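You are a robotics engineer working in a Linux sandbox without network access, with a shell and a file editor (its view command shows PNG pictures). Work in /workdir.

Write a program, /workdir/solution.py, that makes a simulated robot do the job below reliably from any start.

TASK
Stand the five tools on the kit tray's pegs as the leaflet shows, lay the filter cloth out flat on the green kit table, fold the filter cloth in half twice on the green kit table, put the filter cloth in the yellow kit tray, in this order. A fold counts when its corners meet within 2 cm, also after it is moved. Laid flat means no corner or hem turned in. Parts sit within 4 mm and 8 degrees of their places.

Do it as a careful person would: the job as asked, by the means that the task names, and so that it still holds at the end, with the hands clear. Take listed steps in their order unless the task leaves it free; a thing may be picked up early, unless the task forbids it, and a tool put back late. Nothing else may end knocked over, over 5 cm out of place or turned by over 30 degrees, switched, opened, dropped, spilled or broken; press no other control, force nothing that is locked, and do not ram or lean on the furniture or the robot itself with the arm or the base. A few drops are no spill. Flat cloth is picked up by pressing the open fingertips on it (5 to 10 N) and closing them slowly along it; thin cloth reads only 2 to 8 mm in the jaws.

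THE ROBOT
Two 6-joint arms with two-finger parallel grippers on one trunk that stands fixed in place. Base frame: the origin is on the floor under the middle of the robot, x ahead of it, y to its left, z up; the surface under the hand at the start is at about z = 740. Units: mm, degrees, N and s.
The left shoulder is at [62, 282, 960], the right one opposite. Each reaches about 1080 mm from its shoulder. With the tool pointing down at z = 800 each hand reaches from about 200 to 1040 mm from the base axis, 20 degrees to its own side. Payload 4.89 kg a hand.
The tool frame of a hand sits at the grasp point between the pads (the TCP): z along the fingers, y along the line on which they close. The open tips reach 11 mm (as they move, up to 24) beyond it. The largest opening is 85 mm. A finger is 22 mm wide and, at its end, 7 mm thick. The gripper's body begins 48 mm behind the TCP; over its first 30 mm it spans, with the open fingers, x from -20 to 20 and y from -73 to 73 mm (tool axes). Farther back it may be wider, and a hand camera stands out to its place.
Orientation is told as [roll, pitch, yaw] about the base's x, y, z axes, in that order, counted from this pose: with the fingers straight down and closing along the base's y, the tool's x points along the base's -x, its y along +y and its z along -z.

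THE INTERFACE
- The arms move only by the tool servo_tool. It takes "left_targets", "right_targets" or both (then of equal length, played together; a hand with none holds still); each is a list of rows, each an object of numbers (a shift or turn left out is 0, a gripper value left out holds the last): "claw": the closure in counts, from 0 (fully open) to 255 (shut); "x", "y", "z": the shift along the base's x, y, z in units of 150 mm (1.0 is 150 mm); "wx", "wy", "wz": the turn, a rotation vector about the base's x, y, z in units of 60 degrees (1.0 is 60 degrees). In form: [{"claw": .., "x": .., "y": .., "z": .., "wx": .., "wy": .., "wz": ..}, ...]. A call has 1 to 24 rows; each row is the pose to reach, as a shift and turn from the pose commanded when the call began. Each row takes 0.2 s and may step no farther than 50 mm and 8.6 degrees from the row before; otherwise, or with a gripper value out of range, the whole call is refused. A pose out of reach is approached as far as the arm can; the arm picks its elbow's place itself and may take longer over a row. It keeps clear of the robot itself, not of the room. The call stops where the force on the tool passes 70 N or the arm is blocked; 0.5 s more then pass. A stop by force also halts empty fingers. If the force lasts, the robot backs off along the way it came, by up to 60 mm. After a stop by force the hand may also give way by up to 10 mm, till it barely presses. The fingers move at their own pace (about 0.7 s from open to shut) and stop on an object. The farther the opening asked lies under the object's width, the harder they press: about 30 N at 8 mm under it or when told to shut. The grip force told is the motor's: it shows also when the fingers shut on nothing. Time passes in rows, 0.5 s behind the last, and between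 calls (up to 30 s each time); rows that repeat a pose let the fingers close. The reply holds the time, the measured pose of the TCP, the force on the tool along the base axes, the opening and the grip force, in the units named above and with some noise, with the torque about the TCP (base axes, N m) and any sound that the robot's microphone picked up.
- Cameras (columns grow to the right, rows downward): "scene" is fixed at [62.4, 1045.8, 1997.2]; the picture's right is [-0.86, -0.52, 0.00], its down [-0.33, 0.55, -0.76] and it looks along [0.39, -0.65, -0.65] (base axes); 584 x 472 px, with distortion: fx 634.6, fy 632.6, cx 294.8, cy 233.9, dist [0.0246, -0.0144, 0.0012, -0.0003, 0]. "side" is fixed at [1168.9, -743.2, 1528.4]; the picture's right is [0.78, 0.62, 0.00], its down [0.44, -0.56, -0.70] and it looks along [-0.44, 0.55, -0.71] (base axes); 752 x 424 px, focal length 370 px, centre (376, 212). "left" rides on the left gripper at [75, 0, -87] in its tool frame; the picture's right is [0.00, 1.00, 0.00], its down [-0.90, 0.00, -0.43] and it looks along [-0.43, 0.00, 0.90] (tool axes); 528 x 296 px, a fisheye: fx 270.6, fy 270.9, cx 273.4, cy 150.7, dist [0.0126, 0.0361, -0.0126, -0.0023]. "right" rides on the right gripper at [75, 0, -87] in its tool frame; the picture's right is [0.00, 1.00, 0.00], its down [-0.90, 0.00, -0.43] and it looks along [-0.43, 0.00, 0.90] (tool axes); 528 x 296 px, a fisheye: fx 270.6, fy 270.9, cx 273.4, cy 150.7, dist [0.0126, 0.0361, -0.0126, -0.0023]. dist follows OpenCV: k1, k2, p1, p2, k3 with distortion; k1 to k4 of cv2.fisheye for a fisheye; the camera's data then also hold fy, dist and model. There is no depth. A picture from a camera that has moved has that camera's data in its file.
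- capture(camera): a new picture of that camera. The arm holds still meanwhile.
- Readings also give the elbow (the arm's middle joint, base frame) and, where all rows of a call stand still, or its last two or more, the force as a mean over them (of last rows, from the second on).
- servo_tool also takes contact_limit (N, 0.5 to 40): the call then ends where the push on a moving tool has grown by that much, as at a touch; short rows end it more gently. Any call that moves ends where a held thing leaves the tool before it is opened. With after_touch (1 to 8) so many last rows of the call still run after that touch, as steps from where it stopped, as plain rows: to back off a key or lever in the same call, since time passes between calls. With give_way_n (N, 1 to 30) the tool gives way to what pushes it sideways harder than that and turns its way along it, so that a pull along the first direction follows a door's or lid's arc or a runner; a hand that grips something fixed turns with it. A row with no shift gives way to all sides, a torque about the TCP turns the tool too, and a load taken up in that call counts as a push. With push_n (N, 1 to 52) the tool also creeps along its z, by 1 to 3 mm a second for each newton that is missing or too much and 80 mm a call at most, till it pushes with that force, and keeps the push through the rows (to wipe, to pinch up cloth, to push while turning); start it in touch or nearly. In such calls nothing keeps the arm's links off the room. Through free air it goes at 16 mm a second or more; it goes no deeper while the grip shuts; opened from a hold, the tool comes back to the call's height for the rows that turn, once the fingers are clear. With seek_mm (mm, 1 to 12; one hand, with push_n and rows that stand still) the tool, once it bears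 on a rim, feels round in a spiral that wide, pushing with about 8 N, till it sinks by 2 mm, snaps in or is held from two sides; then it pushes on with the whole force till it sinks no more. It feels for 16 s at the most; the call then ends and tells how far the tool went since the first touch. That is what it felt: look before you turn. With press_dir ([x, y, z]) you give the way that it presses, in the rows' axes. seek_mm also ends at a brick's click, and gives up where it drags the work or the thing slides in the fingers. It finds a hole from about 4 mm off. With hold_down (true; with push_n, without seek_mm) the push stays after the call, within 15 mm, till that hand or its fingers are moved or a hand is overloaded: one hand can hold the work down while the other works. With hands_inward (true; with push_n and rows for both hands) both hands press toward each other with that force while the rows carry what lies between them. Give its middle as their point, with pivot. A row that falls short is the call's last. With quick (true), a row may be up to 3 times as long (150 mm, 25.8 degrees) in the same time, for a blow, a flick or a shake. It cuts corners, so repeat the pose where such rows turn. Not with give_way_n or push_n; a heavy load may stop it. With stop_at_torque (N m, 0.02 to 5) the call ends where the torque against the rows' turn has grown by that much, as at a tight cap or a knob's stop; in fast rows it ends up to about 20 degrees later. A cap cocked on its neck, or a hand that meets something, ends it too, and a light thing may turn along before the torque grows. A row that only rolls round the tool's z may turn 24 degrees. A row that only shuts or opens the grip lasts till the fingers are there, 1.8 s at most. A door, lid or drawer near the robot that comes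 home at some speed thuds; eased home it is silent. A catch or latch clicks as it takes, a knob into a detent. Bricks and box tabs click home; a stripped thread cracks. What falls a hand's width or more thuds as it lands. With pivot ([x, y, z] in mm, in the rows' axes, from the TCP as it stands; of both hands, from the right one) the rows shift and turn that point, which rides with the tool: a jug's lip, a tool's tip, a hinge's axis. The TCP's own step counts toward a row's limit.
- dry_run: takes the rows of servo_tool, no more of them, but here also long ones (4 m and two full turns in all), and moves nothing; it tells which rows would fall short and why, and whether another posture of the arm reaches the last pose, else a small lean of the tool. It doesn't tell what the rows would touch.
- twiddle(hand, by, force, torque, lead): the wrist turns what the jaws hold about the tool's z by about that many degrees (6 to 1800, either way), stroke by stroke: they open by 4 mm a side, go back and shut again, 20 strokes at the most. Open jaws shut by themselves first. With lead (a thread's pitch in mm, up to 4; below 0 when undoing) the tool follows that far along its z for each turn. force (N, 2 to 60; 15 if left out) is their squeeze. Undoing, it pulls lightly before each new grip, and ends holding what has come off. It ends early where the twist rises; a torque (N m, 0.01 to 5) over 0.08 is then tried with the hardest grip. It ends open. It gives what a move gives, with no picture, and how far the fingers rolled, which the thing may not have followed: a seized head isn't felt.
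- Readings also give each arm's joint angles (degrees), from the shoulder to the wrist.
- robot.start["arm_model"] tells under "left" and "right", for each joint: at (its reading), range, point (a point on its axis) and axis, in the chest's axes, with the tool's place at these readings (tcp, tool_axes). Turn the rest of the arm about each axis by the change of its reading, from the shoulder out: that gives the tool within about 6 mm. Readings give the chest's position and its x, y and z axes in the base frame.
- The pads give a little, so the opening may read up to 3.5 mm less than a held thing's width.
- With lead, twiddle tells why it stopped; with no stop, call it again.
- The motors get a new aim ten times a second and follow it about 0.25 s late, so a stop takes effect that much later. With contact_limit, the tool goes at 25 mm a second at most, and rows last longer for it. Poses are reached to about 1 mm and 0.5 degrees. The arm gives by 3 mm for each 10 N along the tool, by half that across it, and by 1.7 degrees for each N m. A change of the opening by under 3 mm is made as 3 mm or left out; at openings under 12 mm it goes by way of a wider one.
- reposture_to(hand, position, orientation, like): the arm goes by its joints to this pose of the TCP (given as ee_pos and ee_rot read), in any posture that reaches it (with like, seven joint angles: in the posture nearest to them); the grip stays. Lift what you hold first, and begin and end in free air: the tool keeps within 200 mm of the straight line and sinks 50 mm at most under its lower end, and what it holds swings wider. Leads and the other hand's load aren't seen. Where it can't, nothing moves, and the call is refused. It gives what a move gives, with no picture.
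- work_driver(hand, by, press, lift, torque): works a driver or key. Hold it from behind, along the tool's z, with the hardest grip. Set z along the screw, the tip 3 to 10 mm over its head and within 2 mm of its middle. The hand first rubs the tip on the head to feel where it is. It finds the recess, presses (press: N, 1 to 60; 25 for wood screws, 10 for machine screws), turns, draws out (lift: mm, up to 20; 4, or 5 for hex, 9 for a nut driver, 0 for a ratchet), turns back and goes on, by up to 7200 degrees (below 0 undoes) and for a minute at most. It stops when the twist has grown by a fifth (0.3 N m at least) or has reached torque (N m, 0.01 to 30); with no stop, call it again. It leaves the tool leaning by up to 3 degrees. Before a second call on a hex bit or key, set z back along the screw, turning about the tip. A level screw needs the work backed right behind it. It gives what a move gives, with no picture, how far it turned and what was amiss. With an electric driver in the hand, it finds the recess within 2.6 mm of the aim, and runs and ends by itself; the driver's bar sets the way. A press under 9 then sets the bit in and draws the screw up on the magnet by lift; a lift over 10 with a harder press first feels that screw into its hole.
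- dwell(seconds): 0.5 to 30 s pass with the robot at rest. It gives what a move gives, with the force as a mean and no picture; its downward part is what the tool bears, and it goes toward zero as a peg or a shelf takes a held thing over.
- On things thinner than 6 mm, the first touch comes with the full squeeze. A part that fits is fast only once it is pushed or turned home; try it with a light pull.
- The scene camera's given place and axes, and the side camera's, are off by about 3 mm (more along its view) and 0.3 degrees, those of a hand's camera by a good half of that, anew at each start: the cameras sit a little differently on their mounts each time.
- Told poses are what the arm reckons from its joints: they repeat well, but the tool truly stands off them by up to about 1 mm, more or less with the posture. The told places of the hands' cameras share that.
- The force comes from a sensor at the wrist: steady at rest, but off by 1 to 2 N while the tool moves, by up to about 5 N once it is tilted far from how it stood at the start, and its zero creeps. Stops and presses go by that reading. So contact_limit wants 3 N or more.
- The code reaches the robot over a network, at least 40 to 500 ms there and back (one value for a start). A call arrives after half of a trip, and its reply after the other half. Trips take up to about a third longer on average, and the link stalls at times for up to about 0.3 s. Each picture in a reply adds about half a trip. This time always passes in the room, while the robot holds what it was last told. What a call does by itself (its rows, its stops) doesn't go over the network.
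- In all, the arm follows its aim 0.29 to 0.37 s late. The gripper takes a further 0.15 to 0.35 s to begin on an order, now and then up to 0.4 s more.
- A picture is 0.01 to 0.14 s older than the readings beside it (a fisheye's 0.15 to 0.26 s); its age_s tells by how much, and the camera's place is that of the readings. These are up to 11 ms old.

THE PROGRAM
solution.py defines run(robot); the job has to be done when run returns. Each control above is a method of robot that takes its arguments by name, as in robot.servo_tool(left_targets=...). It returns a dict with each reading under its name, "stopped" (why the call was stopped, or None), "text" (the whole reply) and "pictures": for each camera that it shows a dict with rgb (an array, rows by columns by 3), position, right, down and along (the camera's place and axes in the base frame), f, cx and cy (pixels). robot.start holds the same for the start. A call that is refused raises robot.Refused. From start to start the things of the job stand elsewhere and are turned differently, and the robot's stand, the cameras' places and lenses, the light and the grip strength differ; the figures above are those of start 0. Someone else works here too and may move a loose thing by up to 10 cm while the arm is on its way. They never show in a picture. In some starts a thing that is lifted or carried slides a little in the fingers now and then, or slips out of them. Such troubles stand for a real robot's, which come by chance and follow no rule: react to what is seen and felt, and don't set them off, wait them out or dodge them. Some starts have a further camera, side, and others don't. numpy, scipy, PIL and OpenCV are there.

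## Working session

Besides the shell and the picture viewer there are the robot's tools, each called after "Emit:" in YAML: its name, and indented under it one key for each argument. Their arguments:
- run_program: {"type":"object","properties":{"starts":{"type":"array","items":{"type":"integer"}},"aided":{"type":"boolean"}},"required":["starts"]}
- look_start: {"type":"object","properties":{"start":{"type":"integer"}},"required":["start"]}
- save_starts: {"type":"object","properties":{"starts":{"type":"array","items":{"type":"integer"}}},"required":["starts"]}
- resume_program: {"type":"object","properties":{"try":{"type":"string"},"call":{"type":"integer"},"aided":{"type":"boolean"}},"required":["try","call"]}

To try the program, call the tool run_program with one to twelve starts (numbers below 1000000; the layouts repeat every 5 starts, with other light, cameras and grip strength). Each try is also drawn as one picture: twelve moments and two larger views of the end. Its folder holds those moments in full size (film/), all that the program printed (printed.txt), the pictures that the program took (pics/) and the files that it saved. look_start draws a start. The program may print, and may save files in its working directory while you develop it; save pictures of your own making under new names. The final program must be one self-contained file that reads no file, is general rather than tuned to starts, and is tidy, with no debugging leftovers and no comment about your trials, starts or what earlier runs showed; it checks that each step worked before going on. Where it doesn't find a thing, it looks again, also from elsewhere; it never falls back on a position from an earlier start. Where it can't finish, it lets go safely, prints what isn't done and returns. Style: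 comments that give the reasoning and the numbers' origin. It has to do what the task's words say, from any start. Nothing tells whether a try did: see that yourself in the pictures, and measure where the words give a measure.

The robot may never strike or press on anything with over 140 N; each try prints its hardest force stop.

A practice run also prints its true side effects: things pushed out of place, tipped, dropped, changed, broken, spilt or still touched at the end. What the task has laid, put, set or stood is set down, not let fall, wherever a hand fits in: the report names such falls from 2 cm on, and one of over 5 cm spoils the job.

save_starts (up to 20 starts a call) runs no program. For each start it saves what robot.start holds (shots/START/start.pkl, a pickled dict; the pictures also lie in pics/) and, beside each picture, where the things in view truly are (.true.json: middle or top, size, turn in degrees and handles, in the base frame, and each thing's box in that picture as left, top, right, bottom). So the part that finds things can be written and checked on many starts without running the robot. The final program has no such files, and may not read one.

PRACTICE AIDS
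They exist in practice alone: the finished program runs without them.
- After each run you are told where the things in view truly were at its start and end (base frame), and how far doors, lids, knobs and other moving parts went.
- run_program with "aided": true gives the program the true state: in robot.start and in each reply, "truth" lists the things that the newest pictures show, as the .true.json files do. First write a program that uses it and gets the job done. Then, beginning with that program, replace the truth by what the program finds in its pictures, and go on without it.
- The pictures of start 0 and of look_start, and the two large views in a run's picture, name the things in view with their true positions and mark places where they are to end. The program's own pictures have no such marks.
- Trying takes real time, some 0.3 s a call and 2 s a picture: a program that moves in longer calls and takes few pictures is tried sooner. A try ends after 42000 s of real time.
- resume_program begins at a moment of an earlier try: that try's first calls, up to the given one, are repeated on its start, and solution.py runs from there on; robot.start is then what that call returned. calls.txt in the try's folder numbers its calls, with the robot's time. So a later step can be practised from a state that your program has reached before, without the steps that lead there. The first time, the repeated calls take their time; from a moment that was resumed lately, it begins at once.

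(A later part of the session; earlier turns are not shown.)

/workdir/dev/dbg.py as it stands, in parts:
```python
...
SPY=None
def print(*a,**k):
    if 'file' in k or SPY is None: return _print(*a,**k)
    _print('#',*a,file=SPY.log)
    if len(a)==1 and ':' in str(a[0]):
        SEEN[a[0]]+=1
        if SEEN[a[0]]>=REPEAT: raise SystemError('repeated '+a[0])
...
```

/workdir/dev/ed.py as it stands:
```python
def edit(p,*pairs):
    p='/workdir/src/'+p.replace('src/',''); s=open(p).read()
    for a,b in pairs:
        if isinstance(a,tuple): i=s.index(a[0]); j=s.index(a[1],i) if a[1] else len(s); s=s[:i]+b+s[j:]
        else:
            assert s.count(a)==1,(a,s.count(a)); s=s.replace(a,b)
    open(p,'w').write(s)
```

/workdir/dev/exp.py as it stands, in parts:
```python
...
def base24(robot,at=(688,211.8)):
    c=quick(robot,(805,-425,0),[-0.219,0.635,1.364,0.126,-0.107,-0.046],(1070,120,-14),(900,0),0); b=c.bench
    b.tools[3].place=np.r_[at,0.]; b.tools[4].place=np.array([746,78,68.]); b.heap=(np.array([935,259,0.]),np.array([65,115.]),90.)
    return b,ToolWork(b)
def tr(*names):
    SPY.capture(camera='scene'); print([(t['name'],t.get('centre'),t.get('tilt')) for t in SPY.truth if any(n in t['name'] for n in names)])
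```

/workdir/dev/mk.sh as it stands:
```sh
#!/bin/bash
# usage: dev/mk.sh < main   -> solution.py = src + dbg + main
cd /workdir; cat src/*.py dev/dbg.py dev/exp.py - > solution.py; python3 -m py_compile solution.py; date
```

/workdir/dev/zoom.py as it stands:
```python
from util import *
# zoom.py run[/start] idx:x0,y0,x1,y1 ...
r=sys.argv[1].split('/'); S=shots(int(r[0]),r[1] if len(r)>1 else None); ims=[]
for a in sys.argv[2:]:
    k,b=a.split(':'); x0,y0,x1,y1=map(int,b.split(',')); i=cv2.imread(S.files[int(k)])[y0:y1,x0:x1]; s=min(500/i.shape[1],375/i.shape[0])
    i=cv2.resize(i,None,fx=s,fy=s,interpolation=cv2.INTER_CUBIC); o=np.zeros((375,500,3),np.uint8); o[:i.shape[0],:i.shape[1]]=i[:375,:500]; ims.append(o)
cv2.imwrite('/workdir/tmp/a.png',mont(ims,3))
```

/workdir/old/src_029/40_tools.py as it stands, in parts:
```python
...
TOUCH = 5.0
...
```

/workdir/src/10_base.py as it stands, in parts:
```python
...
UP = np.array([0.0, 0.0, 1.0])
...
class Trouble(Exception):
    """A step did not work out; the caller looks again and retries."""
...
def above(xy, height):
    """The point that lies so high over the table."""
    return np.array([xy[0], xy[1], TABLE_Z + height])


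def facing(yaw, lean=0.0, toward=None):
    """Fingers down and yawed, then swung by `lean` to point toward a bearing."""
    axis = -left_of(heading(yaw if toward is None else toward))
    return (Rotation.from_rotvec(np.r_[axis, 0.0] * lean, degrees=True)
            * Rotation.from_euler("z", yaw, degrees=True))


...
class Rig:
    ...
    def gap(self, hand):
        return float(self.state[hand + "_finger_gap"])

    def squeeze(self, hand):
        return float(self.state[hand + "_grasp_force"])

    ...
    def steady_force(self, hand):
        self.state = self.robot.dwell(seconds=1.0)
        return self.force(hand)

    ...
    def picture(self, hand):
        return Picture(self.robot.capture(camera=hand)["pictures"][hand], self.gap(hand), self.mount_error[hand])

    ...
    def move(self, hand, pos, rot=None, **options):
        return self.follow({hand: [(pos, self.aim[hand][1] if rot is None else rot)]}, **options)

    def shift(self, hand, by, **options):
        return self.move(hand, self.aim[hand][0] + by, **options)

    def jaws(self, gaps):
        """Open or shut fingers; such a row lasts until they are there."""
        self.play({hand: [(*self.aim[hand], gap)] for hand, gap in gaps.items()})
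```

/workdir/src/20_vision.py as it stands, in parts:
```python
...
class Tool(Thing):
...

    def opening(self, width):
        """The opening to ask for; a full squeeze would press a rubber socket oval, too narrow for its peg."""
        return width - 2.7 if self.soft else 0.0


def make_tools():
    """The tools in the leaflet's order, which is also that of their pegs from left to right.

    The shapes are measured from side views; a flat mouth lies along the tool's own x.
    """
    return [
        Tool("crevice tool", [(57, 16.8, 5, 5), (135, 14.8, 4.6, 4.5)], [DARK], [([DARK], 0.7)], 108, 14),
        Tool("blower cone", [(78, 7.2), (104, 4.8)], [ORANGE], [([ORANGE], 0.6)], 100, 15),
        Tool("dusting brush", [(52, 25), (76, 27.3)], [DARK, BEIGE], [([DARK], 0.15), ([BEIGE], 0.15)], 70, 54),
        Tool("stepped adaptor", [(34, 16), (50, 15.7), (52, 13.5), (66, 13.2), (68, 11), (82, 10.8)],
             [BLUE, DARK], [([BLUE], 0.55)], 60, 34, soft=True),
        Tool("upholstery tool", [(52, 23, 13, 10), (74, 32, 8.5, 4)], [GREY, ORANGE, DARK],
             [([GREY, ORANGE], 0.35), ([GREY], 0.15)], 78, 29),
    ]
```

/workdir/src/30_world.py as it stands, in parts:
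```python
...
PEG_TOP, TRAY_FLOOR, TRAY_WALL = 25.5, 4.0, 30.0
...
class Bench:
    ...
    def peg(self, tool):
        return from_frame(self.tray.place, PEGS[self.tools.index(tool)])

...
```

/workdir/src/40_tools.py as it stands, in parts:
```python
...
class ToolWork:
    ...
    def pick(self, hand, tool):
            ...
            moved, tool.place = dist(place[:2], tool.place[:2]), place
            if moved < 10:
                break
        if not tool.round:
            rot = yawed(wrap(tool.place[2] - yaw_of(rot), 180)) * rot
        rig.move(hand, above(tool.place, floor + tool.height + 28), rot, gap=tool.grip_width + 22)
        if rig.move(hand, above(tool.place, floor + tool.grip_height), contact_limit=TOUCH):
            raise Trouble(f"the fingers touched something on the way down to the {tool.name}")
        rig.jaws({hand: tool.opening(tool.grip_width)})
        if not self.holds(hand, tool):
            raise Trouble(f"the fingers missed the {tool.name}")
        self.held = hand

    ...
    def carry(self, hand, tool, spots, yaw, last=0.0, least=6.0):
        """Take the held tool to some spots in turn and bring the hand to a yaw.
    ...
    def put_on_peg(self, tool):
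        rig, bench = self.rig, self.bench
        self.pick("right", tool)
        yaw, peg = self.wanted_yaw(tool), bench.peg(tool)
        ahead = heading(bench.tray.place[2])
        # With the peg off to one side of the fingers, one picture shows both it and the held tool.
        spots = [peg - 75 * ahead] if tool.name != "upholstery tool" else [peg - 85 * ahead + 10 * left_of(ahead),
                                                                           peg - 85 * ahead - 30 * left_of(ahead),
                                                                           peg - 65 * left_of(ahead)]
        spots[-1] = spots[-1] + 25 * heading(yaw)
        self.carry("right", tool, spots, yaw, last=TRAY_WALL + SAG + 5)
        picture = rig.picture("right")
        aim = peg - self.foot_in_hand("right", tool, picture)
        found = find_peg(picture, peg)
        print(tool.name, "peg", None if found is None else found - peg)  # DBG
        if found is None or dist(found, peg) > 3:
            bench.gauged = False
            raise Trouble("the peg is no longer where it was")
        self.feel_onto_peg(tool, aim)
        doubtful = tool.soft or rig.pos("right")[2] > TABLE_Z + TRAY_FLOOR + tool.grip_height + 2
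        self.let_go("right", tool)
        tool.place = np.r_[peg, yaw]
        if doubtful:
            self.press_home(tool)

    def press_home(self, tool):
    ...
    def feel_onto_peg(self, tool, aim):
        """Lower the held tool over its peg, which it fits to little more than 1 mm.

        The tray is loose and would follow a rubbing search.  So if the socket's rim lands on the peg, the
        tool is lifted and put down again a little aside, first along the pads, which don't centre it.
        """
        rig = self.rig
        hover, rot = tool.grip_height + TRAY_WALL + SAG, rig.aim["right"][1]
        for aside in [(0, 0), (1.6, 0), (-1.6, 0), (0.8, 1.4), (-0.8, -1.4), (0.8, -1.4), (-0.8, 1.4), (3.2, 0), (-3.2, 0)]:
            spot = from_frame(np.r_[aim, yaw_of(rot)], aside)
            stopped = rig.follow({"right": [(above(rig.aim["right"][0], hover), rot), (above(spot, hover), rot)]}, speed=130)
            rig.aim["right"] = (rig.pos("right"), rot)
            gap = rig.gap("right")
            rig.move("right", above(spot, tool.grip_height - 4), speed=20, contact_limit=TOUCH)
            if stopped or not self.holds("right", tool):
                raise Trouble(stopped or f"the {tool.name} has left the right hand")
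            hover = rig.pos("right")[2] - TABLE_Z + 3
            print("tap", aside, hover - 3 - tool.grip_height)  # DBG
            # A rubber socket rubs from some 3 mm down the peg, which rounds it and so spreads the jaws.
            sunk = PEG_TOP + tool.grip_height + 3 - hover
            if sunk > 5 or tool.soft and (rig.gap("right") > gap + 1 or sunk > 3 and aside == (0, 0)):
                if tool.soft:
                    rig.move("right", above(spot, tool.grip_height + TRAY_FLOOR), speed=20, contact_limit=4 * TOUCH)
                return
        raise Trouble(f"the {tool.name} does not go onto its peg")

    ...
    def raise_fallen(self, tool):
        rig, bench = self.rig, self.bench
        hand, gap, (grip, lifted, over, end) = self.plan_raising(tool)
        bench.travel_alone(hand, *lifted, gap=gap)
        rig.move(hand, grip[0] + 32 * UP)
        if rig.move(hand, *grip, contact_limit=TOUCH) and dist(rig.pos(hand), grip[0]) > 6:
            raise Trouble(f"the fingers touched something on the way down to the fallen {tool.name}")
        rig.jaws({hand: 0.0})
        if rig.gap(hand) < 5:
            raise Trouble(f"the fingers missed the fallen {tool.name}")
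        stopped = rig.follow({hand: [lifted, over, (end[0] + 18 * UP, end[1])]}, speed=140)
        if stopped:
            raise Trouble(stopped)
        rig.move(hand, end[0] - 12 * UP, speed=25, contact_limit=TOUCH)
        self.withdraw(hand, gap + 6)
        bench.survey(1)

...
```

```bash
cd /workdir; cat runs/076_start24/log.txt | grep -v PIC | cut -c1-200
```

```text
1 t142/2 jaws R [643.9,211.5,60.8] [0,-10,77] F[-1,0,1] g24.4/32
2 t148/11 carry R [825.4,69.6,65.6] [0,-10,82] F[-2,0,0] g24.4/32
3 t154/21 carry R [822.0,-212.2,66.2] [0,-10,88] F[-2,1,-1] g24.4/32
4 t159/29 carry R [824.8,-435.9,85.5] [0,-10,90] F[-2,1,-1] g24.4/32
5 t160/31 carry R [842.6,-451.0,109.3] [0,-10,90] F[-1,0,-1] g24.4/31
# stepped adaptor seat [ 2.8 -3. ] 0.8715145757675159
# [0.  2.7] [ 917.8 -478. ]
7 t162/35  R [916.7,-476.0,105.1] [0,-10,90] F[-3,0,-1] g24.4/32
# [('stepped adaptor', [917.0, -475.0, 825.0], 0)]
# ===== (0, 3) 31.3
9 t163/37  R [917.5,-473.2,91.2] [0,-10,90] F[-2,0,0] g24.4/32
10 t165/40  R [917.5,-473.3,86.9] [0,-10,90] F[-1,0,1] g24.4/32 stopped in row 4 (right hand): TOUCH
11 t166/43 jaws R [917.5,-473.3,86.7] [0,-10,90] F[-2,0,0] g32.4/3
# [('stepped adaptor', [917.0, -468.0, 804.0], 9)]
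13 t167/46  R [918.1,-473.3,85.1] [0,-10,90] F[-2,0,-1] g34.0/10 stopped in row 3 (right hand): TOUCH
# [('stepped adaptor', [918.0, -468.0, 805.0], 10)]
15 t169/50  R [918.1,-473.4,82.1] [0,-10,90] F[-2,0,2] g34.4/13 stopped in row 5 (right hand): TOUCH
16 t171/52 jaws R [917.9,-473.4,81.7] [0,-10,90] F[-2,0,0] g39.6/0
# [('stepped adaptor', [918.0, -468.0, 802.0], 10)]
18 t172/54  R [916.9,-472.6,77.6] [0,-10,90] F[-2,0,0] g39.6/0
19 t173/57 jaws R [917.4,-472.9,77.6] [0,-10,90] F[-1,0,0] g34.4/32
20 t174/59  R [917.4,-472.8,99.9] [0,-10,90] F[-2,0,-1] g34.4/32
# [('stepped adaptor', [917.0, -469.0, 823.0], 11), ('yellow kit tray', None, None), ('kit tray', [805.0, -425.0, 755.0], 0)]
# ===== (0, 1.5) 31.3
22 t175/62  R [917.1,-474.4,91.5] [0,-10,90] F[-1,1,-1] g34.4/32
23 t177/66  R [917.5,-474.8,75.3] [0,-10,90] F[-2,1,1] g34.4/32 stopped in row 7 (right hand): TOUCH
24 t179/69 jaws R [917.7,-474.7,75.3] [0,-10,90] F[-2,0,0] g34.4/14
# [('stepped adaptor', [918.0, -470.0, 798.0], 10)]
26 t180/73  R [917.7,-474.8,75.3] [0,-10,90] F[-2,0,0] g34.4/13 stopped in row 3 (right hand): TOUCH
# [('stepped adaptor', [918.0, -471.0, 798.0], 10)]
28 t181/77  R [917.8,-475.0,75.1] [0,-10,90] F[-1,0,1] g34.4/14 stopped in row 3 (right hand): TOUCH
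29 t183/79 jaws R [917.8,-474.9,75.0] [0,-10,90] F[-1,0,0] g39.6/0
# [('stepped adaptor', [918.0, -471.0, 798.0], 10)]
31 t184/82  R [917.8,-473.8,73.7] [0,-10,90] F[-1,0,0] g39.6/0
32 t185/84 jaws R [917.7,-474.4,75.3] [0,-10,90] F[-3,0,3] g34.4/31
33 t187/86  R [917.7,-474.3,99.7] [0,-10,90] F[-2,0,-1] g34.4/32
# [('stepped adaptor', [918.0, -471.0, 822.0], 10), ('yellow kit tray', None, None), ('kit tray', [805.0, -425.0, 755.0], 0)]
# ===== (0, 0) 31.3
35 t188/89  R [917.5,-475.2,91.2] [0,-10,90] F[-2,0,-1] g34.4/32
36 t190/92  R [917.5,-475.3,75.0] [0,-10,90] F[-2,1,1] g34.4/32 stopped in row 7 (right hand): TOUCH
37 t191/95 jaws R [917.5,-475.2,75.1] [0,-10,90] F[-2,0,0] g34.4/14
# [('stepped adaptor', [918.0, -472.0, 798.0], 10)]
39 t192/99  R [917.5,-475.3,75.0] [0,-10,90] F[-2,1,0] g34.4/14 stopped in row 3 (right hand): TOUCH
# [('stepped adaptor', [918.0, -472.0, 798.0], 10)]
41 t194/103  R [917.7,-475.5,74.7] [0,-10,90] F[-1,0,0] g34.4/14 stopped in row 3 (right hand): TOUCH
42 t196/106 jaws R [917.7,-475.5,74.7] [0,-10,90] F[-2,0,0] g39.6/0
# [('stepped adaptor', [918.0, -472.0, 798.0], 9)]
44 t196/108  R [918.0,-476.4,73.9] [0,-10,90] F[-2,1,0] g39.6/0
45 t198/110 jaws R [918.0,-476.6,74.3] [0,-10,90] F[-2,0,1] g34.4/32
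46 t200/115  R [917.9,-476.5,99.8] [0,-10,90] F[-2,0,-1] g34.4/32
# [('stepped adaptor', [918.0, -472.0, 823.0], 9), ('yellow kit tray', None, None), ('kit tray', [805.0, -426.0, 755.0], 0)]
# ===== (1.5, 0) 31.3
48 t200/117  R [918.8,-476.5,91.4] [0,-10,90] F[-2,0,-1] g34.4/32
49 t202/120  R [918.4,-476.1,80.2] [0,-10,90] F[-3,1,1] g34.4/32 stopped in row 6 (right hand): TOUCH
50 t204/124 jaws R [919.2,-476.1,80.4] [0,-10,90] F[-3,0,0] g34.4/14
# [('stepped adaptor', [919.0, -472.0, 804.0], 9)]
52 t205/129  R [919.1,-476.1,80.3] [0,-10,90] F[-2,0,0] g34.4/14 stopped in row 3 (right hand): TOUCH
# [('stepped adaptor', [919.0, -472.0, 804.0], 9)]
54 t207/134  R [919.4,-475.6,78.2] [0,-10,90] F[-2,0,-1] g34.4/14 stopped in row 5 (right hand): TOUCH
55 t208/136 jaws R [919.3,-475.9,79.3] [0,-10,90] F[-1,0,0] g40.0/0
# [('stepped adaptor', [919.0, -472.0, 797.0], 9)]
57 t209/139  R [919.2,-476.9,74.9] [0,-10,90] F[-2,0,0] g39.6/0
58 t210/140 jaws R [919.3,-476.9,75.1] [0,-10,90] F[-1,0,0] g34.4/32
59 t212/143  R [919.4,-476.7,100.8] [0,-10,90] F[-2,0,-1] g34.4/32
# [('stepped adaptor', [919.0, -472.0, 823.0], 9), ('yellow kit tray', None, None), ('kit tray', [806.0, -426.0, 755.0], 0)]
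# ===== (0, 0) 29
61 t213/146  R [918.3,-476.9,92.6] [0,-10,90] F[-1,0,0] g34.4/32
62 t215/151  R [918.5,-476.8,75.0] [0,-10,90] F[0,0,-2] g34.4/32 stopped in row 7 (right hand): TOUCH
63 t216/153 jaws R [918.4,-476.7,75.1] [0,-10,90] F[-1,0,-3] g34.4/31
# [('stepped adaptor', [918.0, -472.0, 797.0], 9)]
65 t217/156  R [918.3,-477.0,74.9] [0,-10,90] F[-2,1,0] g34.4/32 stopped in row 3 (right hand): TOUCH
# [('stepped adaptor', [918.0, -472.0, 797.0], 9)]
67 t218/161  R [918.4,-477.0,74.8] [0,-10,90] F[-1,0,-1] g34.4/32 stopped in row 3 (right hand): TOUCH
68 t220/164 jaws R [917.5,-477.1,74.6] [0,-10,90] F[-2,0,-1] g40.4/0
# [('stepped adaptor', [918.0, -472.0, 797.0], 8)]
70 t221/167  R [917.7,-476.2,72.5] [1,-10,90] F[-2,1,0] g40.4/0
71 t222/169 jaws R [917.9,-476.2,74.0] [0,-10,90] F[-1,0,2] g34.4/32
72 t224/173  R [917.0,-476.5,99.4] [1,-10,90] F[-2,0,-1] g34.4/32
# [('stepped adaptor', [917.0, -472.0, 822.0], 8), ('yellow kit tray', None, None), ('kit tray', [804.0, -425.0, 755.0], 0)]
# ===== (0, 0) 33
74 t225/175  R [917.5,-476.4,91.9] [0,-10,90] F[-1,0,-1] g34.4/32
75 t227/179  R [917.1,-476.4,74.5] [1,-10,90] F[-2,0,0] g34.4/32 stopped in row 7 (right hand): TOUCH
76 t228/182 jaws R [917.0,-476.3,74.4] [1,-10,90] F[-2,0,0] g34.4/12
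# [('stepped adaptor', [917.0, -472.0, 797.0], 8)]
78 t230/186  R [917.0,-476.4,74.1] [1,-10,90] F[-1,0,0] g34.4/6 stopped in row 3 (right hand): TOUCH
# [('stepped adaptor', [917.0, -472.0, 797.0], 8)]
80 t231/190  R [917.1,-476.5,73.0] [0,-10,90] F[-2,0,2] g34.8/7 stopped in row 3 (right hand): TOUCH
81 t232/193 jaws R [917.0,-476.5,72.9] [0,-10,90] F[-2,0,-1] g40.0/0
# [('stepped adaptor', [917.0, -472.0, 797.0], 8)]
83 t233/195  R [918.0,-475.6,73.0] [0,-10,90] F[-2,1,-1] g40.0/0
84 t235/198 jaws R [917.8,-475.6,73.8] [0,-10,90] F[-3,0,1] g34.4/32
85 t236/202  R [918.0,-475.5,99.9] [0,-10,90] F[-2,0,-1] g34.4/32
# [('stepped adaptor', [918.0, -472.0, 823.0], 8), ('yellow kit tray', None, None), ('kit tray', [805.0, -425.0, 755.0], 0)]
```

```bash
cd /workdir; dev/mk.sh <<'E'
LIMIT=600; REPEAT=9
def run(robot):
    b,w=base24(robot,(644,211.3)); rig=b.rig; t=b.tools[3]
    for h in (64,60,57,54,50,44,38):
        print('==',h)
        rig.move('right',above(t.place,h),speed=60)
        rig.jaws({'right':0.0}); rig.steady_force('right'); print(rig.gap('right'),rig.squeeze('right'))
        if h in(60,54,44): rig.picture('right')
        rig.jaws({'right':50.0})
    tr('adaptor')
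E
```

```text
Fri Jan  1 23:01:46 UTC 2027
```

Emit:
resume_program:
  try: "071_start24"
  call: 80
  aided: true

```text
start 24: the program ran to its end; ended at 182 s after 32 calls; force stops 0; side effects: none; picture: runs/077_start24/film.png
truly, at the start (base frame, mm): crevice tool middle [817.0, 353.0, 807.0], turned -112.0 degrees; blower cone middle [734.0, 161.0, 792.0], turned -83.0 degrees; dusting brush middle [802.0, 238.0, 778.0], turned -73.0 degrees; stepped adaptor middle [644.0, 212.0, 781.0], turned -99.0 degrees; upholstery tool middle [746.0, 78.0, 777.0], turned -112.0 degrees; filter cloth middle [935.0, 259.0, 762.0], its own corners [[880.0, 209.0, 741.0], [946.0, 144.0, 741.0], [991.0, 259.0, 791.0], [870.0, 377.0, 748.0]], 20% lying open; green kit table top [965.0, -100.0, 740.0], turned -90.0 degrees; yellow kit tray top [762.0, -425.0, 744.0], turned -90.0 degrees; kit tray middle [805.0, -425.0, 755.0], turned -90.0 degrees
truly, at the end (base frame, mm): crevice tool middle [917.0, -325.0, 811.0], turned -90.0 degrees; blower cone middle [918.0, -369.0, 796.0], turned -48.0 degrees; dusting brush middle [918.0, -423.0, 782.0], turned -49.0 degrees; stepped adaptor middle [644.0, 212.0, 781.0], turned -95.0 degrees; upholstery tool middle [746.0, 78.0, 777.0], turned -112.0 degrees; filter cloth middle [935.0, 259.0, 762.0], its own corners [[880.0, 209.0, 741.0], [946.0, 144.0, 741.0], [991.0, 259.0, 791.0], [870.0, 377.0, 748.0]], 20% lying open; green kit table top [965.0, -100.0, 740.0], turned -90.0 degrees; yellow kit tray top [762.0, -425.0, 744.0], turned -90.0 degrees; cloth bin middle [1070.0, 120.0, 762.0], turned -104.0 degrees
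```

```bash
cd /workdir; cat runs/077_start24/log.txt | grep -v PIC | cut -c1-200; cd dev; python3 zoom.py 077 0:170,60,370,296 1:170,60,370,296 2:170,60,370,296
```

```text
# == 64
1 t141/0  R [643.9,211.4,63.4] [0,-10,77] F[-2,0,-1] g56.4/0
2 t143/2 jaws R [644.0,211.3,63.8] [0,-10,77] F[-1,0,0] g24.4/32
# 24.4 31.7
3 t146/6 jaws R [643.8,211.3,63.6] [0,-10,77] F[-2,0,0] g49.9/0
# == 60
4 t147/8  R [644.1,211.3,59.6] [0,-10,77] F[-2,1,0] g49.9/0
5 t148/10 jaws R [643.8,211.4,60.6] [0,-10,77] F[-2,0,1] g24.4/32
# 24.4 31.7
7 t152/15 jaws R [643.7,211.4,60.5] [0,-10,77] F[-2,0,0] g49.9/0
# == 57
8 t153/16  R [644.0,211.4,57.1] [0,-10,77] F[-1,1,-1] g49.9/0
9 t155/19 jaws R [643.5,211.0,58.4] [0,-10,77] F[-2,0,2] g25.6/26
# 25.6 25.4
10 t158/24 jaws R [643.7,211.3,56.4] [0,-10,77] F[-1,1,0] g49.6/0
# == 54
11 t159/25  R [643.7,211.4,54.0] [0,-10,77] F[-1,0,-1] g49.6/0
12 t161/27 jaws R [643.6,211.3,54.5] [0,-10,77] F[-2,0,1] g26.4/32
# 26.4 31.8
14 t164/31 jaws R [643.6,211.3,53.5] [0,-10,77] F[-2,1,-1] g50.4/0
# == 50
15 t164/33  R [643.8,211.3,49.7] [0,-10,77] F[-1,0,0] g50.4/0
16 t167/36 jaws R [643.7,211.2,49.9] [0,-10,77] F[-1,0,0] g26.8/30
# 26.8 30.7
17 t170/40 jaws R [643.7,211.2,50.0] [0,-10,77] F[-1,0,0] g49.6/0
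# == 44
18 t171/41  R [643.6,211.4,44.1] [0,-10,77] F[-2,0,-1] g49.6/0
19 t173/44 jaws R [643.6,211.3,44.5] [0,-10,77] F[-2,0,2] g26.8/29
# 26.8 28.9
21 t176/51 jaws R [643.6,211.4,43.3] [0,-10,77] F[-2,1,0] g49.9/0
# == 38
22 t177/52  R [643.6,211.1,37.7] [0,-10,77] F[-1,1,0] g49.9/0
23 t179/54 jaws R [643.7,211.2,38.3] [0,-10,77] F[-1,0,2] g26.8/30
# 26.8 30.1
24 t182/58 jaws R [643.5,211.2,37.3] [0,-10,77] F[-1,1,0] g49.6/0
# [('stepped adaptor', [644.0, 212.0, 781.0], 0)]
```

View /workdir/tmp/a.png

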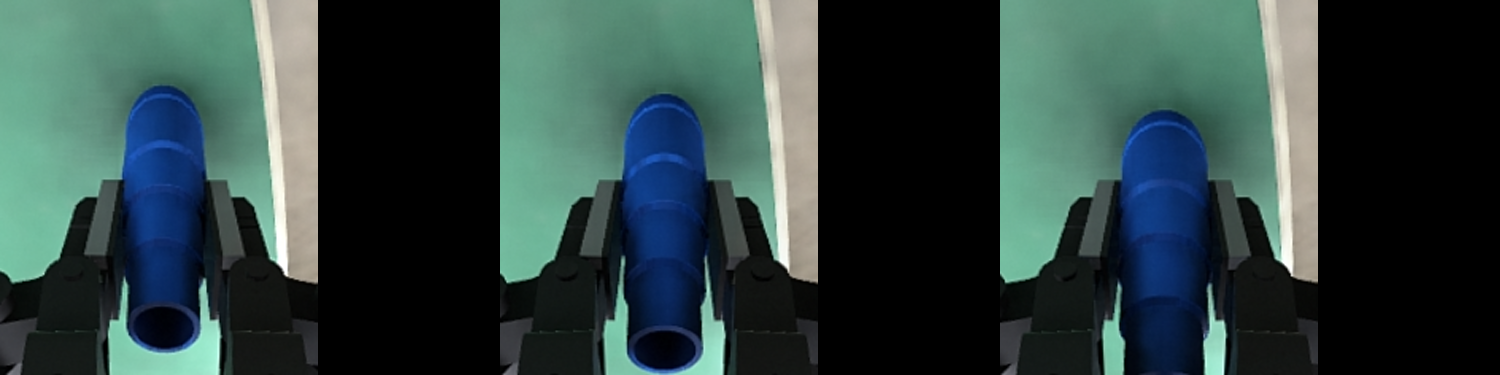

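```bash
cd /workdir/dev; python3 - <<'E'
from ed import edit
edit('20_vision.py',(('\n    def opening(self, width):','\n\ndef make_tools'),''))
edit('40_tools.py',
('rig.jaws({hand: tool.opening(tool.grip_width)})','rig.jaws({hand: 0.0})'),
('''        self.feel_onto_peg(tool, aim)
''','''        self.feel_onto_peg(tool, aim)
        if tool.soft:
            # Squeezed, a rubber socket is oval and only stands on the peg.  In an eased grip it gets round and goes on.
            rig.jaws({"right": tool.grip_width - 2.7})
            for force in (TOUCH, 4 * TOUCH):
                rig.move("right", above(aim, tool.grip_height + TRAY_FLOOR), speed=20, contact_limit=force)
'''),
('''            gap = rig.gap("right")
            rig.move("right", above(spot, tool.grip_height - 4)''','''            rig.move("right", above(spot, tool.grip_height - 4)'''),
(('            # A rubber socket rubs from','        raise Trouble(f"the {tool.name} does not go onto'),'''            if tool.soft or hover < PEG_TOP + tool.grip_height - 2:
                return
'''))
E
sed -n '/def feel_onto_peg/,/does not go/p' ../src/40_tools.py; cd ..; dev/mk.sh <<'E'
LIMIT=900; REPEAT=19
def run(robot):
    b,w=base24(robot,(644,211.3)); rig=b.rig; t=b.tools[3]
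    rig.jaws({'right':0.0}); w.held='right'
    pick=w.pick; w.pick=lambda h,t:None
    fih=w.foot_in_hand
    for i,off in enumerate(((0,0),(0,-1.5),(0,1.5),(2,0),(0,-3),(0,3))):
        print('=====',off)
        w.foot_in_hand=lambda *a: fih(*a)-off
        try: w.put_on_peg(t)
        except Trouble as e: print('trouble',e)
        tr('adaptor','kit tray')
        z=[x for x in SPY.truth if 'adaptor' in x['name']][0]['foot_top_z'][0]-740
        rot=facing(90,10); peg=b.peg(t)
        rig.move('right',above(peg,130),rot,gap=52)
        rig.move('right',above(peg,t.grip_height+z),rot,speed=60)
        rig.jaws({'right':0})
        rig.move('right',above(peg,t.grip_height+45),rot,speed=40)
        spot=peg-[85,0]
        rig.move('right',above(spot,t.grip_height+45),rot,speed=100)
        rig.move('right',above(spot,t.grip_height-4),rot,speed=25,contact_limit=TOUCH)
        rig.jaws({'right':52}); tr('adaptor')
        t.place=np.r_[[x for x in SPY.truth if 'adaptor' in x['name']][0]['centre'][:2],0.]
        rig.move('right',above(t.place,t.grip_height+4),rot)
        rig.jaws({'right':0}); w.held='right'
E
```

```text
    def feel_onto_peg(self, tool, aim):
        """Lower the held tool over its peg, which it fits to little more than 1 mm.

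        The tray is loose and would follow a rubbing search.  So if the socket's rim lands on the peg, the
        tool is lifted and put down again a little aside, first along the pads, which don't centre it.
        """
        rig = self.rig
        hover, rot = tool.grip_height + TRAY_WALL + SAG, rig.aim["right"][1]
        for aside in [(0, 0), (1.6, 0), (-1.6, 0), (0.8, 1.4), (-0.8, -1.4), (0.8, -1.4), (-0.8, 1.4), (3.2, 0), (-3.2, 0)]:
            spot = from_frame(np.r_[aim, yaw_of(rot)], aside)
            stopped = rig.follow({"right": [(above(rig.aim["right"][0], hover), rot), (above(spot, hover), rot)]}, speed=130)
            rig.aim["right"] = (rig.pos("right"), rot)
            rig.move("right", above(spot, tool.grip_height - 4), speed=20, contact_limit=TOUCH)
            if stopped or not self.holds("right", tool):
                raise Trouble(stopped or f"the {tool.name} has left the right hand")
            hover = rig.pos("right")[2] - TABLE_Z + 3
            print("tap", aside, hover - 3 - tool.grip_height)  # DBG
            if tool.soft or hover < PEG_TOP + tool.grip_height - 2:
                return
        raise Trouble(f"the {tool.name} does not go onto its peg")
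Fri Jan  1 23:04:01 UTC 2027
```

Emit:
resume_program:
  try: "071_start24"
  call: 80
  aided: true

```text
start 24: the program ran to its end; ended at 334 s after 109 calls; force stops 0; side effects: none; picture: runs/078_start24/film.png
truly, at the start (base frame, mm): crevice tool middle [817.0, 353.0, 807.0], turned -112.0 degrees; blower cone middle [734.0, 161.0, 792.0], turned -83.0 degrees; dusting brush middle [802.0, 238.0, 778.0], turned -73.0 degrees; stepped adaptor middle [644.0, 212.0, 781.0], turned -99.0 degrees; upholstery tool middle [746.0, 78.0, 777.0], turned -112.0 degrees; filter cloth middle [935.0, 259.0, 762.0], its own corners [[880.0, 209.0, 741.0], [946.0, 144.0, 741.0], [991.0, 259.0, 791.0], [870.0, 377.0, 748.0]], 20% lying open; green kit table top [965.0, -100.0, 740.0], turned -90.0 degrees; yellow kit tray top [762.0, -425.0, 744.0], turned -90.0 degrees; kit tray middle [805.0, -425.0, 755.0], turned -90.0 degrees
truly, at the end (base frame, mm): crevice tool middle [985.0, -426.0, 811.0], turned -83.0 degrees; blower cone middle [990.0, -469.0, 796.0], turned -42.0 degrees; dusting brush middle [996.0, -523.0, 782.0], turned -48.0 degrees; stepped adaptor middle [1009.0, -606.0, 790.0], turned -104.0 degrees; upholstery tool middle [746.0, 78.0, 777.0], turned -112.0 degrees; filter cloth middle [935.0, 259.0, 762.0], its own corners [[880.0, 209.0, 741.0], [946.0, 144.0, 741.0], [991.0, 259.0, 791.0], [870.0, 377.0, 748.0]], 20% lying open; green kit table top [965.0, -100.0, 740.0], turned -90.0 degrees; yellow kit tray top [842.0, -544.0, 744.0], turned -83.0 degrees; kit tray middle [885.0, -539.0, 755.0], turned -83.0 degrees; tool kit leaflet middle [1189.0, -359.0, 873.0], turned -105.0 degrees
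```

```bash
cd /workdir; cat runs/078_start24/log.txt | grep -v PIC | grep -E "^#|put_on_peg |feel_onto|press_home" | grep -v -E "carry|let_go" | cut -c1-170
```

```text
# ===== (0, 0)
# stepped adaptor seat [ 1.  -6.2] 0.8695189113729161
# stepped adaptor peg [-0.1 -2.2]
7 t162/35 feel_onto_peg<put_on_peg R [917.6,-475.8,104.6] [0,-10,90] F[-2,0,-1] g24.0/32
8 t164/38 feel_onto_peg<put_on_peg R [917.8,-476.4,89.4] [0,-10,90] F[-2,1,1] g24.0/32 stopped in row 7 (right hand): TOUCH
# tap (0, 0) 29.399999999999977
9 t165/40 jaws<put_on_peg R [917.8,-476.4,89.2] [0,-10,90] F[-1,0,0] g32.4/3
10 t166/43 put_on_peg R [917.7,-476.4,87.9] [0,-10,90] F[-1,0,0] g32.4/4 stopped in row 3 (right hand): TOUCH
11 t169/48 put_on_peg R [918.5,-477.4,74.4] [0,-10,90] F[-2,-1,1] g34.4/14 stopped in row 6 (right hand): TOUCH
14 t172/52 press_home<put_on_peg R [918.2,-475.7,138.7] [0,0,90] F[0,0,0] g44.9/0
15 t174/54 jaws<press_home R [917.5,-475.7,138.1] [0,0,90] F[0,0,0] g5.5/0
16 t176/56 press_home<put_on_peg R [918.1,-476.1,124.9] [0,0,90] F[0,0,1] g5.5/0 stopped in row 7 (right hand): TOUCH
# proud 10 15.00755762978224
17 t177/58 press_home<put_on_peg R [918.1,-474.9,129.1] [0,0,90] F[0,0,0] g5.5/0
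18 t178/61 press_home<put_on_peg R [918.7,-476.6,124.3] [0,0,90] F[0,0,3] g5.5/0 stopped in row 7 (right hand): TOUCH
# proud 22 14.407557629782218
19 t179/63 press_home<put_on_peg R [917.4,-475.7,128.4] [0,0,90] F[0,0,0] g5.5/0
20 t182/67 press_home<put_on_peg R [918.7,-477.4,123.7] [0,0,90] F[0,0,3] g5.5/1 stopped in row 7 (right hand): TOUCH
# proud 30 13.807557629782309
21 t182/68 press_home<put_on_peg R [917.5,-476.3,127.5] [0,0,90] F[0,0,0] g5.5/0
22 t185/72 press_home<put_on_peg R [918.4,-477.2,123.5] [0,0,90] F[0,0,3] g5.5/0 stopped in row 7 (right hand): TOUCH
# proud 30 13.607557629782264
23 t186/74 press_home<put_on_peg R [917.4,-476.3,126.4] [0,0,90] F[0,0,0] g5.5/0
24 t187/74 press_home<put_on_peg R [917.4,-476.2,151.7] [0,0,90] F[0,0,-1] g5.5/0
# trouble the stepped adaptor sticks on its peg
# [('stepped adaptor', [920.0, -471.0, 797.0], 9), ('yellow kit tray', None, None), ('kit tray', [805.0, -425.0, 755.0], 0)]
# [('stepped adaptor', [833.0, -478.0, 785.0], 0)]
# ===== (0, -1.5)
# stepped adaptor seat [ 1.5 -3. ] 0.8790005643208647
# stepped adaptor peg [-1.1 -1.6]
38 t205/107 feel_onto_peg<put_on_peg R [917.3,-477.4,105.3] [0,-10,90] F[-2,0,-1] g24.0/32
39 t207/111 feel_onto_peg<put_on_peg R [917.9,-477.4,86.9] [0,-10,90] F[-1,0,0] g24.0/32 stopped in row 8 (right hand): TOUCH
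# tap (0, 0) 26.899999999999977
40 t209/114 jaws<put_on_peg R [917.9,-478.7,86.7] [0,-10,90] F[-2,0,0] g30.8/0
41 t211/117 put_on_peg R [918.7,-478.6,64.7] [0,-10,90] F[0,1,2] g31.2/1
42 t212/119 put_on_peg R [918.6,-478.6,64.6] [0,-10,90] F[0,1,2] g31.2/1
45 t215/123 press_home<put_on_peg R [917.8,-477.0,138.3] [0,0,90] F[0,0,0] g44.4/0
46 t217/124 jaws<press_home R [917.7,-476.9,138.4] [0,0,90] F[0,0,0] g4.8/0
47 t219/126 press_home<put_on_peg R [918.0,-477.0,102.6] [0,0,90] F[0,0,0] g4.8/0
# proud 10 -7.292442370217714
48 t220/127 press_home<put_on_peg R [917.8,-476.9,127.1] [0,0,90] F[0,0,0] g4.8/0
# [('stepped adaptor', [920.0, -506.0, 790.0], 41), ('yellow kit tray', None, None), ('kit tray', [805.0, -425.0, 755.0], 0)]
# [('stepped adaptor', [919.0, -515.0, 790.0], 41)]
# ===== (0, 1.5)
# trouble the stepped adaptor has left the right hand
# [('stepped adaptor', [972.0, -537.0, 790.0], 41), ('yellow kit tray', None, None), ('kit tray', [851.0, -463.0, 755.0], 0)]
# [('stepped adaptor', [943.0, -539.0, 790.0], 41)]
# ===== (2, 0)
# trouble the stepped adaptor has left the right hand
# [('stepped adaptor', [993.0, -566.0, 790.0], 41), ('yellow kit tray', None, None), ('kit tray', [869.0, -498.0, 755.0], 0)]
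# [('stepped adaptor', [963.0, -568.0, 790.0], 41)]
# ===== (0, -3)
# trouble the stepped adaptor has left the right hand
# [('stepped adaptor', [1006.0, -601.0, 790.0], 41), ('yellow kit tray', None, None), ('kit tray', [882.0, -535.0, 755.0], 0)]
# [('stepped adaptor', [1006.0, -601.0, 790.0], 41)]
# ===== (0, 3)
# trouble the stepped adaptor has left the right hand
# [('stepped adaptor', [1007.0, -603.0, 790.0], 41), ('yellow kit tray', None, None), ('kit tray', [883.0, -537.0, 755.0], 0)]
# [('stepped adaptor', [1007.0, -603.0, 790.0], 41)]
```

```bash
cd /workdir; for f in runs/0[2-7]*/log.txt; do s=$(grep -E "(jaws<pick|carry<|feel_onto)" $f | grep -o -E " g(2[5-9]|3[0-5])\.[0-9]/[0-9]+" | awk -F/ '$2<24' | tr -d '\n'); [ -n "$s" ] && echo "$(basename $(dirname $f)) $s" | cut -c1-420; done
```

```text
026_start5  g31.2/4 g31.2/4 g31.2/4 g31.2/4 g31.2/4 g31.2/4 g30.7/6 g30.7/5 g30.7/6 g30.7/5 g34.1/15 g34.3/21 g34.3/21 g34.3/21 g34.3/21 g34.3/21 g34.3/21
027_start5  g32.5/4 g30.7/0 g30.7/0 g32.5/3 g31.7/4 g31.7/4 g33.5/10 g31.7/4 g32.0/6 g32.0/5 g31.7/4 g31.7/4 g31.7/4 g31.7/4 g31.7/6 g31.7/4 g32.0/4 g31.7/4 g34.1/11
029_start6  g32.8/4 g32.8/4 g32.8/4 g32.8/4 g33.6/5 g32.8/4 g33.2/4 g32.8/4 g33.6/5 g32.8/4 g33.2/5 g32.8/4 g33.6/5 g34.9/9 g31.6/20 g31.6/19 g31.6/20 g31.6/20 g31.6/20
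033_start7  g32.4/3 g32.4/3 g32.4/3 g32.4/3 g33.2/6 g34.4/7
041_start8  g32.0/4 g32.0/5 g32.0/4 g32.0/4 g33.6/10 g34.4/12
042_start9  g32.7/3 g31.2/0 g32.7/3 g32.7/3 g32.7/3 g32.7/3 g35.0/7
051_start12  g32.5/3 g32.5/4 g32.5/4 g32.5/4 g34.0/9 g34.5/14
052_start17  g32.5/2 g32.5/3 g32.5/3 g32.5/3 g33.6/7 g34.4/8
053_start13  g32.5/3 g32.5/4 g32.5/3 g32.5/3 g33.7/8 g34.3/8
053_start22  g32.0/3 g32.0/2 g32.0/3 g32.0/2 g32.0/2 g34.3/12
068_start10  g32.4/2 g32.4/2 g32.4/3 g32.4/2 g33.2/6 g34.0/8
069_start11  g32.7/3 g32.7/3 g32.7/3 g32.7/3 g33.7/5 g34.6/8
069_start14  g31.6/4 g31.6/4 g31.6/3 g31.6/4 g31.6/2
071_start24  g32.9/2 g27.1/17 g31.2/0 g32.4/4 g30.8/0
074_start24  g32.9/2 g30.8/0 g33.1/1 g28.3/22 g31.9/6 g31.6/0 g32.9/3 g32.9/5 g30.8/0 g32.9/2 g31.9/8 g35.2/0 g28.3/21 g31.9/8 g31.9/3 g31.2/0 g28.1/20 g33.6/4 g31.6/2 g31.2/0 g32.9/2 g32.9/6 g31.6/6 g30.8/20 g32.9/4 g31.6/0 g33.1/4 g33.1/9 g32.9/4 g32.4/4
```

```bash
cd /workdir; grep -E -B2 -A1 " g(28|27)\.[0-9]/" runs/074_start24/log.txt | cut -c1-175 | head -40; grep -E -A7 "jaws<pick" runs/074_start24/log.txt | grep -v PIC | grep -E "jaws<pick|carry|feel" | cut -c1-150 | head -40
```

```text
76 t308/174 pick<put_on_peg R [720.3,-117.9,110.0] [0,0,84] F[0,0,0] g55.9/0
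77 t310/177 pick<put_on_peg R [720.3,-117.9,59.5] [0,0,84] F[0,0,0] g55.9/0
78 t312/179 jaws<pick R [720.3,-117.9,59.9] [0,0,84] F[0,0,1] g28.3/22
79 t313/181 carry<put_on_peg R [724.5,-121.7,66.1] [0,0,85] F[0,1,0] g31.9/6 stopped in row 2 (right hand): the held thing left the tool
--
150 t425/319 pick<put_on_peg R [753.7,-142.8,109.9] [0,0,97] F[0,0,0] g55.9/0
151 t428/322 pick<put_on_peg R [753.6,-143.0,59.9] [0,0,97] F[0,0,0] g55.9/0
152 t430/324 jaws<pick R [753.4,-143.0,60.4] [0,0,97] F[0,-1,1] g28.3/21
153 t431/325 carry<put_on_peg R [761.6,-151.3,65.5] [0,0,96] F[0,0,-1] g31.9/8 stopped in row 3 (right hand): the held thing left the tool
--
183 t482/393 pick<put_on_peg R [719.5,-119.5,109.9] [0,0,84] F[0,0,0] g56.4/0
184 t485/395 pick<put_on_peg R [719.9,-119.5,59.3] [0,0,84] F[0,0,0] g56.4/0
185 t486/397 jaws<pick R [718.9,-119.6,60.0] [0,0,84] F[0,0,1] g28.1/20
186 t487/398 carry<put_on_peg R [724.9,-126.0,66.4] [0,0,85] F[0,0,-1] g33.6/4 stopped in row 2 (right hand): the held thing left the tool
--
204 t516/429 raise_fallen<stand L [781.2,-74.3,60.2] [0,50,63] F[0,0,0] g54.0/0
205 t518/431 raise_fallen<stand L [781.1,-74.4,28.5] [0,50,63] F[-1,-1,0] g54.0/0
206 t520/433 jaws<raise_fallen L [781.2,-74.2,28.9] [0,50,63] F[-1,-1,1] g27.6/26
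207 t525/439 raise_fallen<stand L [716.1,-128.4,48.6] [0,-45,64] F[2,-1,0] g27.6/26
208 t526/441 raise_fallen<stand L [716.0,-127.9,34.6] [0,-45,64] F[2,0,1] g27.6/26 stopped in row 5 (left hand): TOUCH
209 t528/443 jaws<withdraw L [716.0,-127.9,34.7] [0,-45,64] F[2,0,0] g59.5/0
11 t193/19 jaws<pick R [816.2,-242.4,59.6] [0,0,88] F[0,0,0] g32.9/2 stopped in row 1 (right hand): the held thing left the tool
12 t194/21 carry<put_on_peg R [816.4,-264.9,108.0] [0,0,89] F[0,1,0] g30.8/0 stopped in row 6 (right hand): the held thing left the tool
59 t284/146 jaws<pick R [719.1,-118.3,59.4] [0,0,84] F[0,0,0] g33.1/1 stopped in row 1 (right hand): the held thing left the tool
78 t312/179 jaws<pick R [720.3,-117.9,59.9] [0,0,84] F[0,0,1] g28.3/22
79 t313/181 carry<put_on_peg R [724.5,-121.7,66.1] [0,0,85] F[0,1,0] g31.9/6 stopped in row 2 (right hand): the held thing left the tool
80 t314/182 carry<set_down R [732.4,-116.6,82.1] [0,0,85] F[0,0,0] g31.6/0 stopped in row 3 (right hand): the held thing left the tool
99 t341/214 jaws<pick R [723.6,-120.6,58.8] [0,0,84] F[0,0,0] g32.9/3 stopped in row 1 (right hand): the held thing left the tool
100 t343/217 carry<put_on_peg R [745.9,-142.4,66.4] [0,0,85] F[0,0,0] g32.9/5 stopped in row 5 (right hand): the held thing left the tool
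101 t345/220 carry<set_down R [769.1,-114.0,82.3] [0,0,85] F[0,-1,-1] g30.8/0 stopped in row 7 (right hand): the held thing left the tool
131 t399/286 jaws<pick R [716.7,-118.6,59.8] [0,0,85] F[0,0,0] g32.9/2 stopped in row 1 (right hand): the held thing left the tool
132 t402/290 carry<put_on_peg R [753.8,-156.8,67.1] [0,0,86] F[0,0,0] g31.9/8 stopped in row 6 (right hand): the held thing left the tool
133 t403/291 carry<set_down R [769.0,-144.2,82.3] [0,0,86] F[0,0,0] g35.2/0 stopped in row 4 (right hand): the held thing left the tool
152 t430/324 jaws<pick R [753.4,-143.0,60.4] [0,0,97] F[0,-1,1] g28.3/21
153 t431/325 carry<put_on_peg R [761.6,-151.3,65.5] [0,0,96] F[0,0,-1] g31.9/8 stopped in row 3 (right hand): the held thing left the tool
154 t432/328 carry<set_down R [774.0,-139.2,82.5] [0,0,96] F[-2,0,3] g31.9/3 stopped in row 4 (right hand): the held thing left the tool
155 t434/331 carry<set_down R [779.9,-79.7,81.3] [0,0,96] F[0,0,0] g31.2/0
185 t486/397 jaws<pick R [718.9,-119.6,60.0] [0,0,84] F[0,0,1] g28.1/20
186 t487/398 carry<put_on_peg R [724.9,-126.0,66.4] [0,0,85] F[0,0,-1] g33.6/4 stopped in row 2 (right hand): the held thing left the tool
187 t489/400 carry<set_down R [743.1,-118.2,82.3] [0,0,85] F[-1,0,0] g31.6/2 stopped in row 5 (right hand): the held thing left the tool
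188 t491/402 carry<set_down R [779.9,-79.6,81.9] [0,0,85] F[0,0,0] g31.2/0
218 t546/460 jaws<pick R [717.8,-120.2,60.1] [0,0,84] F[0,1,0] g32.9/2 stopped in row 1 (right hand): the held thing left the tool
219 t548/464 carry<put_on_peg R [762.8,-164.6,66.6] [0,0,86] F[-1,1,2] g32.9/6 stopped in row 7 (right hand): the held thing left the tool
220 t551/468 carry<set_down R [780.2,-80.4,81.7] [0,0,86] F[0,-1,-1] g31.6/6
234 t572/489 jaws<pick R [776.1,-70.7,60.8] [0,0,86] F[0,0,0] g30.8/20
235 t573/491 carry<put_on_peg R [780.1,-74.4,67.0] [0,0,86] F[-1,0,1] g32.9/4 stopped in row 2 (right hand): the held thing left the tool
236 t575/494 carry<set_down R [779.4,-79.7,81.9] [0,0,86] F[-1,0,0] g31.6/0 stopped in row 3 (right hand): the held thing left the tool
255 t603/526 jaws<pick R [779.7,-76.2,60.0] [0,0,85] F[0,0,-1] g33.1/4 stopped in row 1 (right hand): the held thing left the tool
256 t605/528 carry<put_on_peg R [807.9,-108.1,66.6] [0,0,86] F[-2,1,2] g33.1/9 stopped in row 5 (right hand): the held thing left the tool
257 t606/530 carry<set_down R [785.6,-86.1,82.2] [0,0,86] F[0,0,-1] g32.9/4 stopped in row 6 (right hand): the held thing left the tool
258 t608/532 carry<set_down R [780.0,-80.3,81.9] [0,0,86] F[0,0,-1] g32.4/4
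266 t621/544 jaws<pick R [748.0,78.9,77.7] [0,0,-26] F[0,0,0] g31.2/32
267 t626/551 carry<put_on_peg R [845.5,-141.4,83.9] [0,0,-10] F[0,0,-1] g31.2/32
268 t632/559 carry<put_on_peg R [810.4,-369.8,94.2] [0,0,-3] F[0,0,0] g31.2/31
269 t638/565 carry<put_on_peg R [907.4,-575.1,131.5] [0,0,0] F[-1,0,-1] g31.2/32
270 t639/567 carry<put_on_peg R [943.7,-587.4,132.2] [0,0,0] F[0,0,-1] g31.2/32
294 t688/627 jaws<pick R [779.9,61.0,78.0] [0,0,0] F[0,0,0] g30.8/32
295 t693/633 carry<put_on_peg R [827.1,-163.5,83.9] [0,0,1] F[0,0,0] g30.8/32
296 t699/641 carry<put_on_peg R [816.3,-395.8,88.2] [0,0,2] F[0,0,-1] g30.8/32
297 t704/648 carry<put_on_peg R [938.5,-585.0,132.1] [0,-2,2] F[0,0,-1] g30.8/32
298 t705/650 carry<put_on_peg R [950.9,-588.9,131.9] [0,-2,2] F[0,0,-2] g30.8/32
```

```bash
cd /workdir; dev/mk.sh <<'E'
LIMIT=900; REPEAT=19
def run(robot):
    b,w=base24(robot,(644,211.3)); rig=b.rig; t=b.tools[3]
    rig.jaws({'right':0.0}); w.held='right'
    w.carry('right',t,[np.array([720,150.])],77)
    for mode,ask in (('in',31.3),('in',32.0),('in',30.6),('out',31.3),('out',32.0),('in',31.3),('in',32.0),('out',32.5)):
        print('=====',mode,ask)
        here=rig.aim['right'][0]
        rig.move('right',above(here,t.grip_height-4),speed=25,contact_limit=TOUCH)
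        rig.move('right',above(here,t.grip_height))
        if mode=='out': rig.jaws({'right':38})
        rig.jaws({'right':ask})
        rig.move('right',above(here,t.grip_height+5),speed=70)
        for d in (60,-60): rig.shift('right',np.array([d,0,0.]),speed=70)
        rig.steady_force('right'); print(rig.gap('right'),rig.squeeze('right'))
        tr('adaptor')
        a=[x for x in SPY.truth if 'adaptor' in x['name']][0]
        rig.move('right',above(rig.aim['right'][0],t.grip_height-4),speed=25,contact_limit=TOUCH)
        rig.jaws({'right':52})
        rig.move('right',above(a['centre'],t.grip_height))
        rig.jaws({'right':0})
        rig.shift('right',5*UP)
E
```

```text
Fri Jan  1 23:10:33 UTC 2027
```

Emit:
resume_program:
  try: "071_start24"
  call: 80
  aided: true

```text
start 24: the program ran to its end; ended at 282 s after 109 calls; force stops 0; side effects: wk adaptor is still touched; picture: runs/079_start24/film.png
truly, at the start (base frame, mm): crevice tool middle [817.0, 353.0, 807.0], turned -112.0 degrees; blower cone middle [734.0, 161.0, 792.0], turned -83.0 degrees; dusting brush middle [802.0, 238.0, 778.0], turned -73.0 degrees; stepped adaptor middle [644.0, 212.0, 781.0], turned -99.0 degrees; upholstery tool middle [746.0, 78.0, 777.0], turned -112.0 degrees; filter cloth middle [935.0, 259.0, 762.0], its own corners [[880.0, 209.0, 741.0], [946.0, 144.0, 741.0], [991.0, 259.0, 791.0], [870.0, 377.0, 748.0]], 20% lying open; green kit table top [965.0, -100.0, 740.0], turned -90.0 degrees; yellow kit tray top [762.0, -425.0, 744.0], turned -90.0 degrees; kit tray middle [805.0, -425.0, 755.0], turned -90.0 degrees
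truly, at the end (base frame, mm): crevice tool middle [917.0, -325.0, 811.0], turned -90.0 degrees; blower cone middle [918.0, -369.0, 796.0], turned -48.0 degrees; dusting brush middle [918.0, -423.0, 782.0], turned -49.0 degrees; stepped adaptor middle [716.0, 146.0, 785.0], turned -103.0 degrees; upholstery tool middle [746.0, 78.0, 777.0], turned -112.0 degrees; filter cloth middle [935.0, 259.0, 762.0], its own corners [[880.0, 209.0, 741.0], [946.0, 144.0, 741.0], [991.0, 259.0, 791.0], [870.0, 377.0, 748.0]], 20% lying open; green kit table top [965.0, -100.0, 740.0], turned -90.0 degrees; yellow kit tray top [762.0, -425.0, 744.0], turned -90.0 degrees; cloth bin middle [1070.0, 120.0, 762.0], turned -104.0 degrees
```

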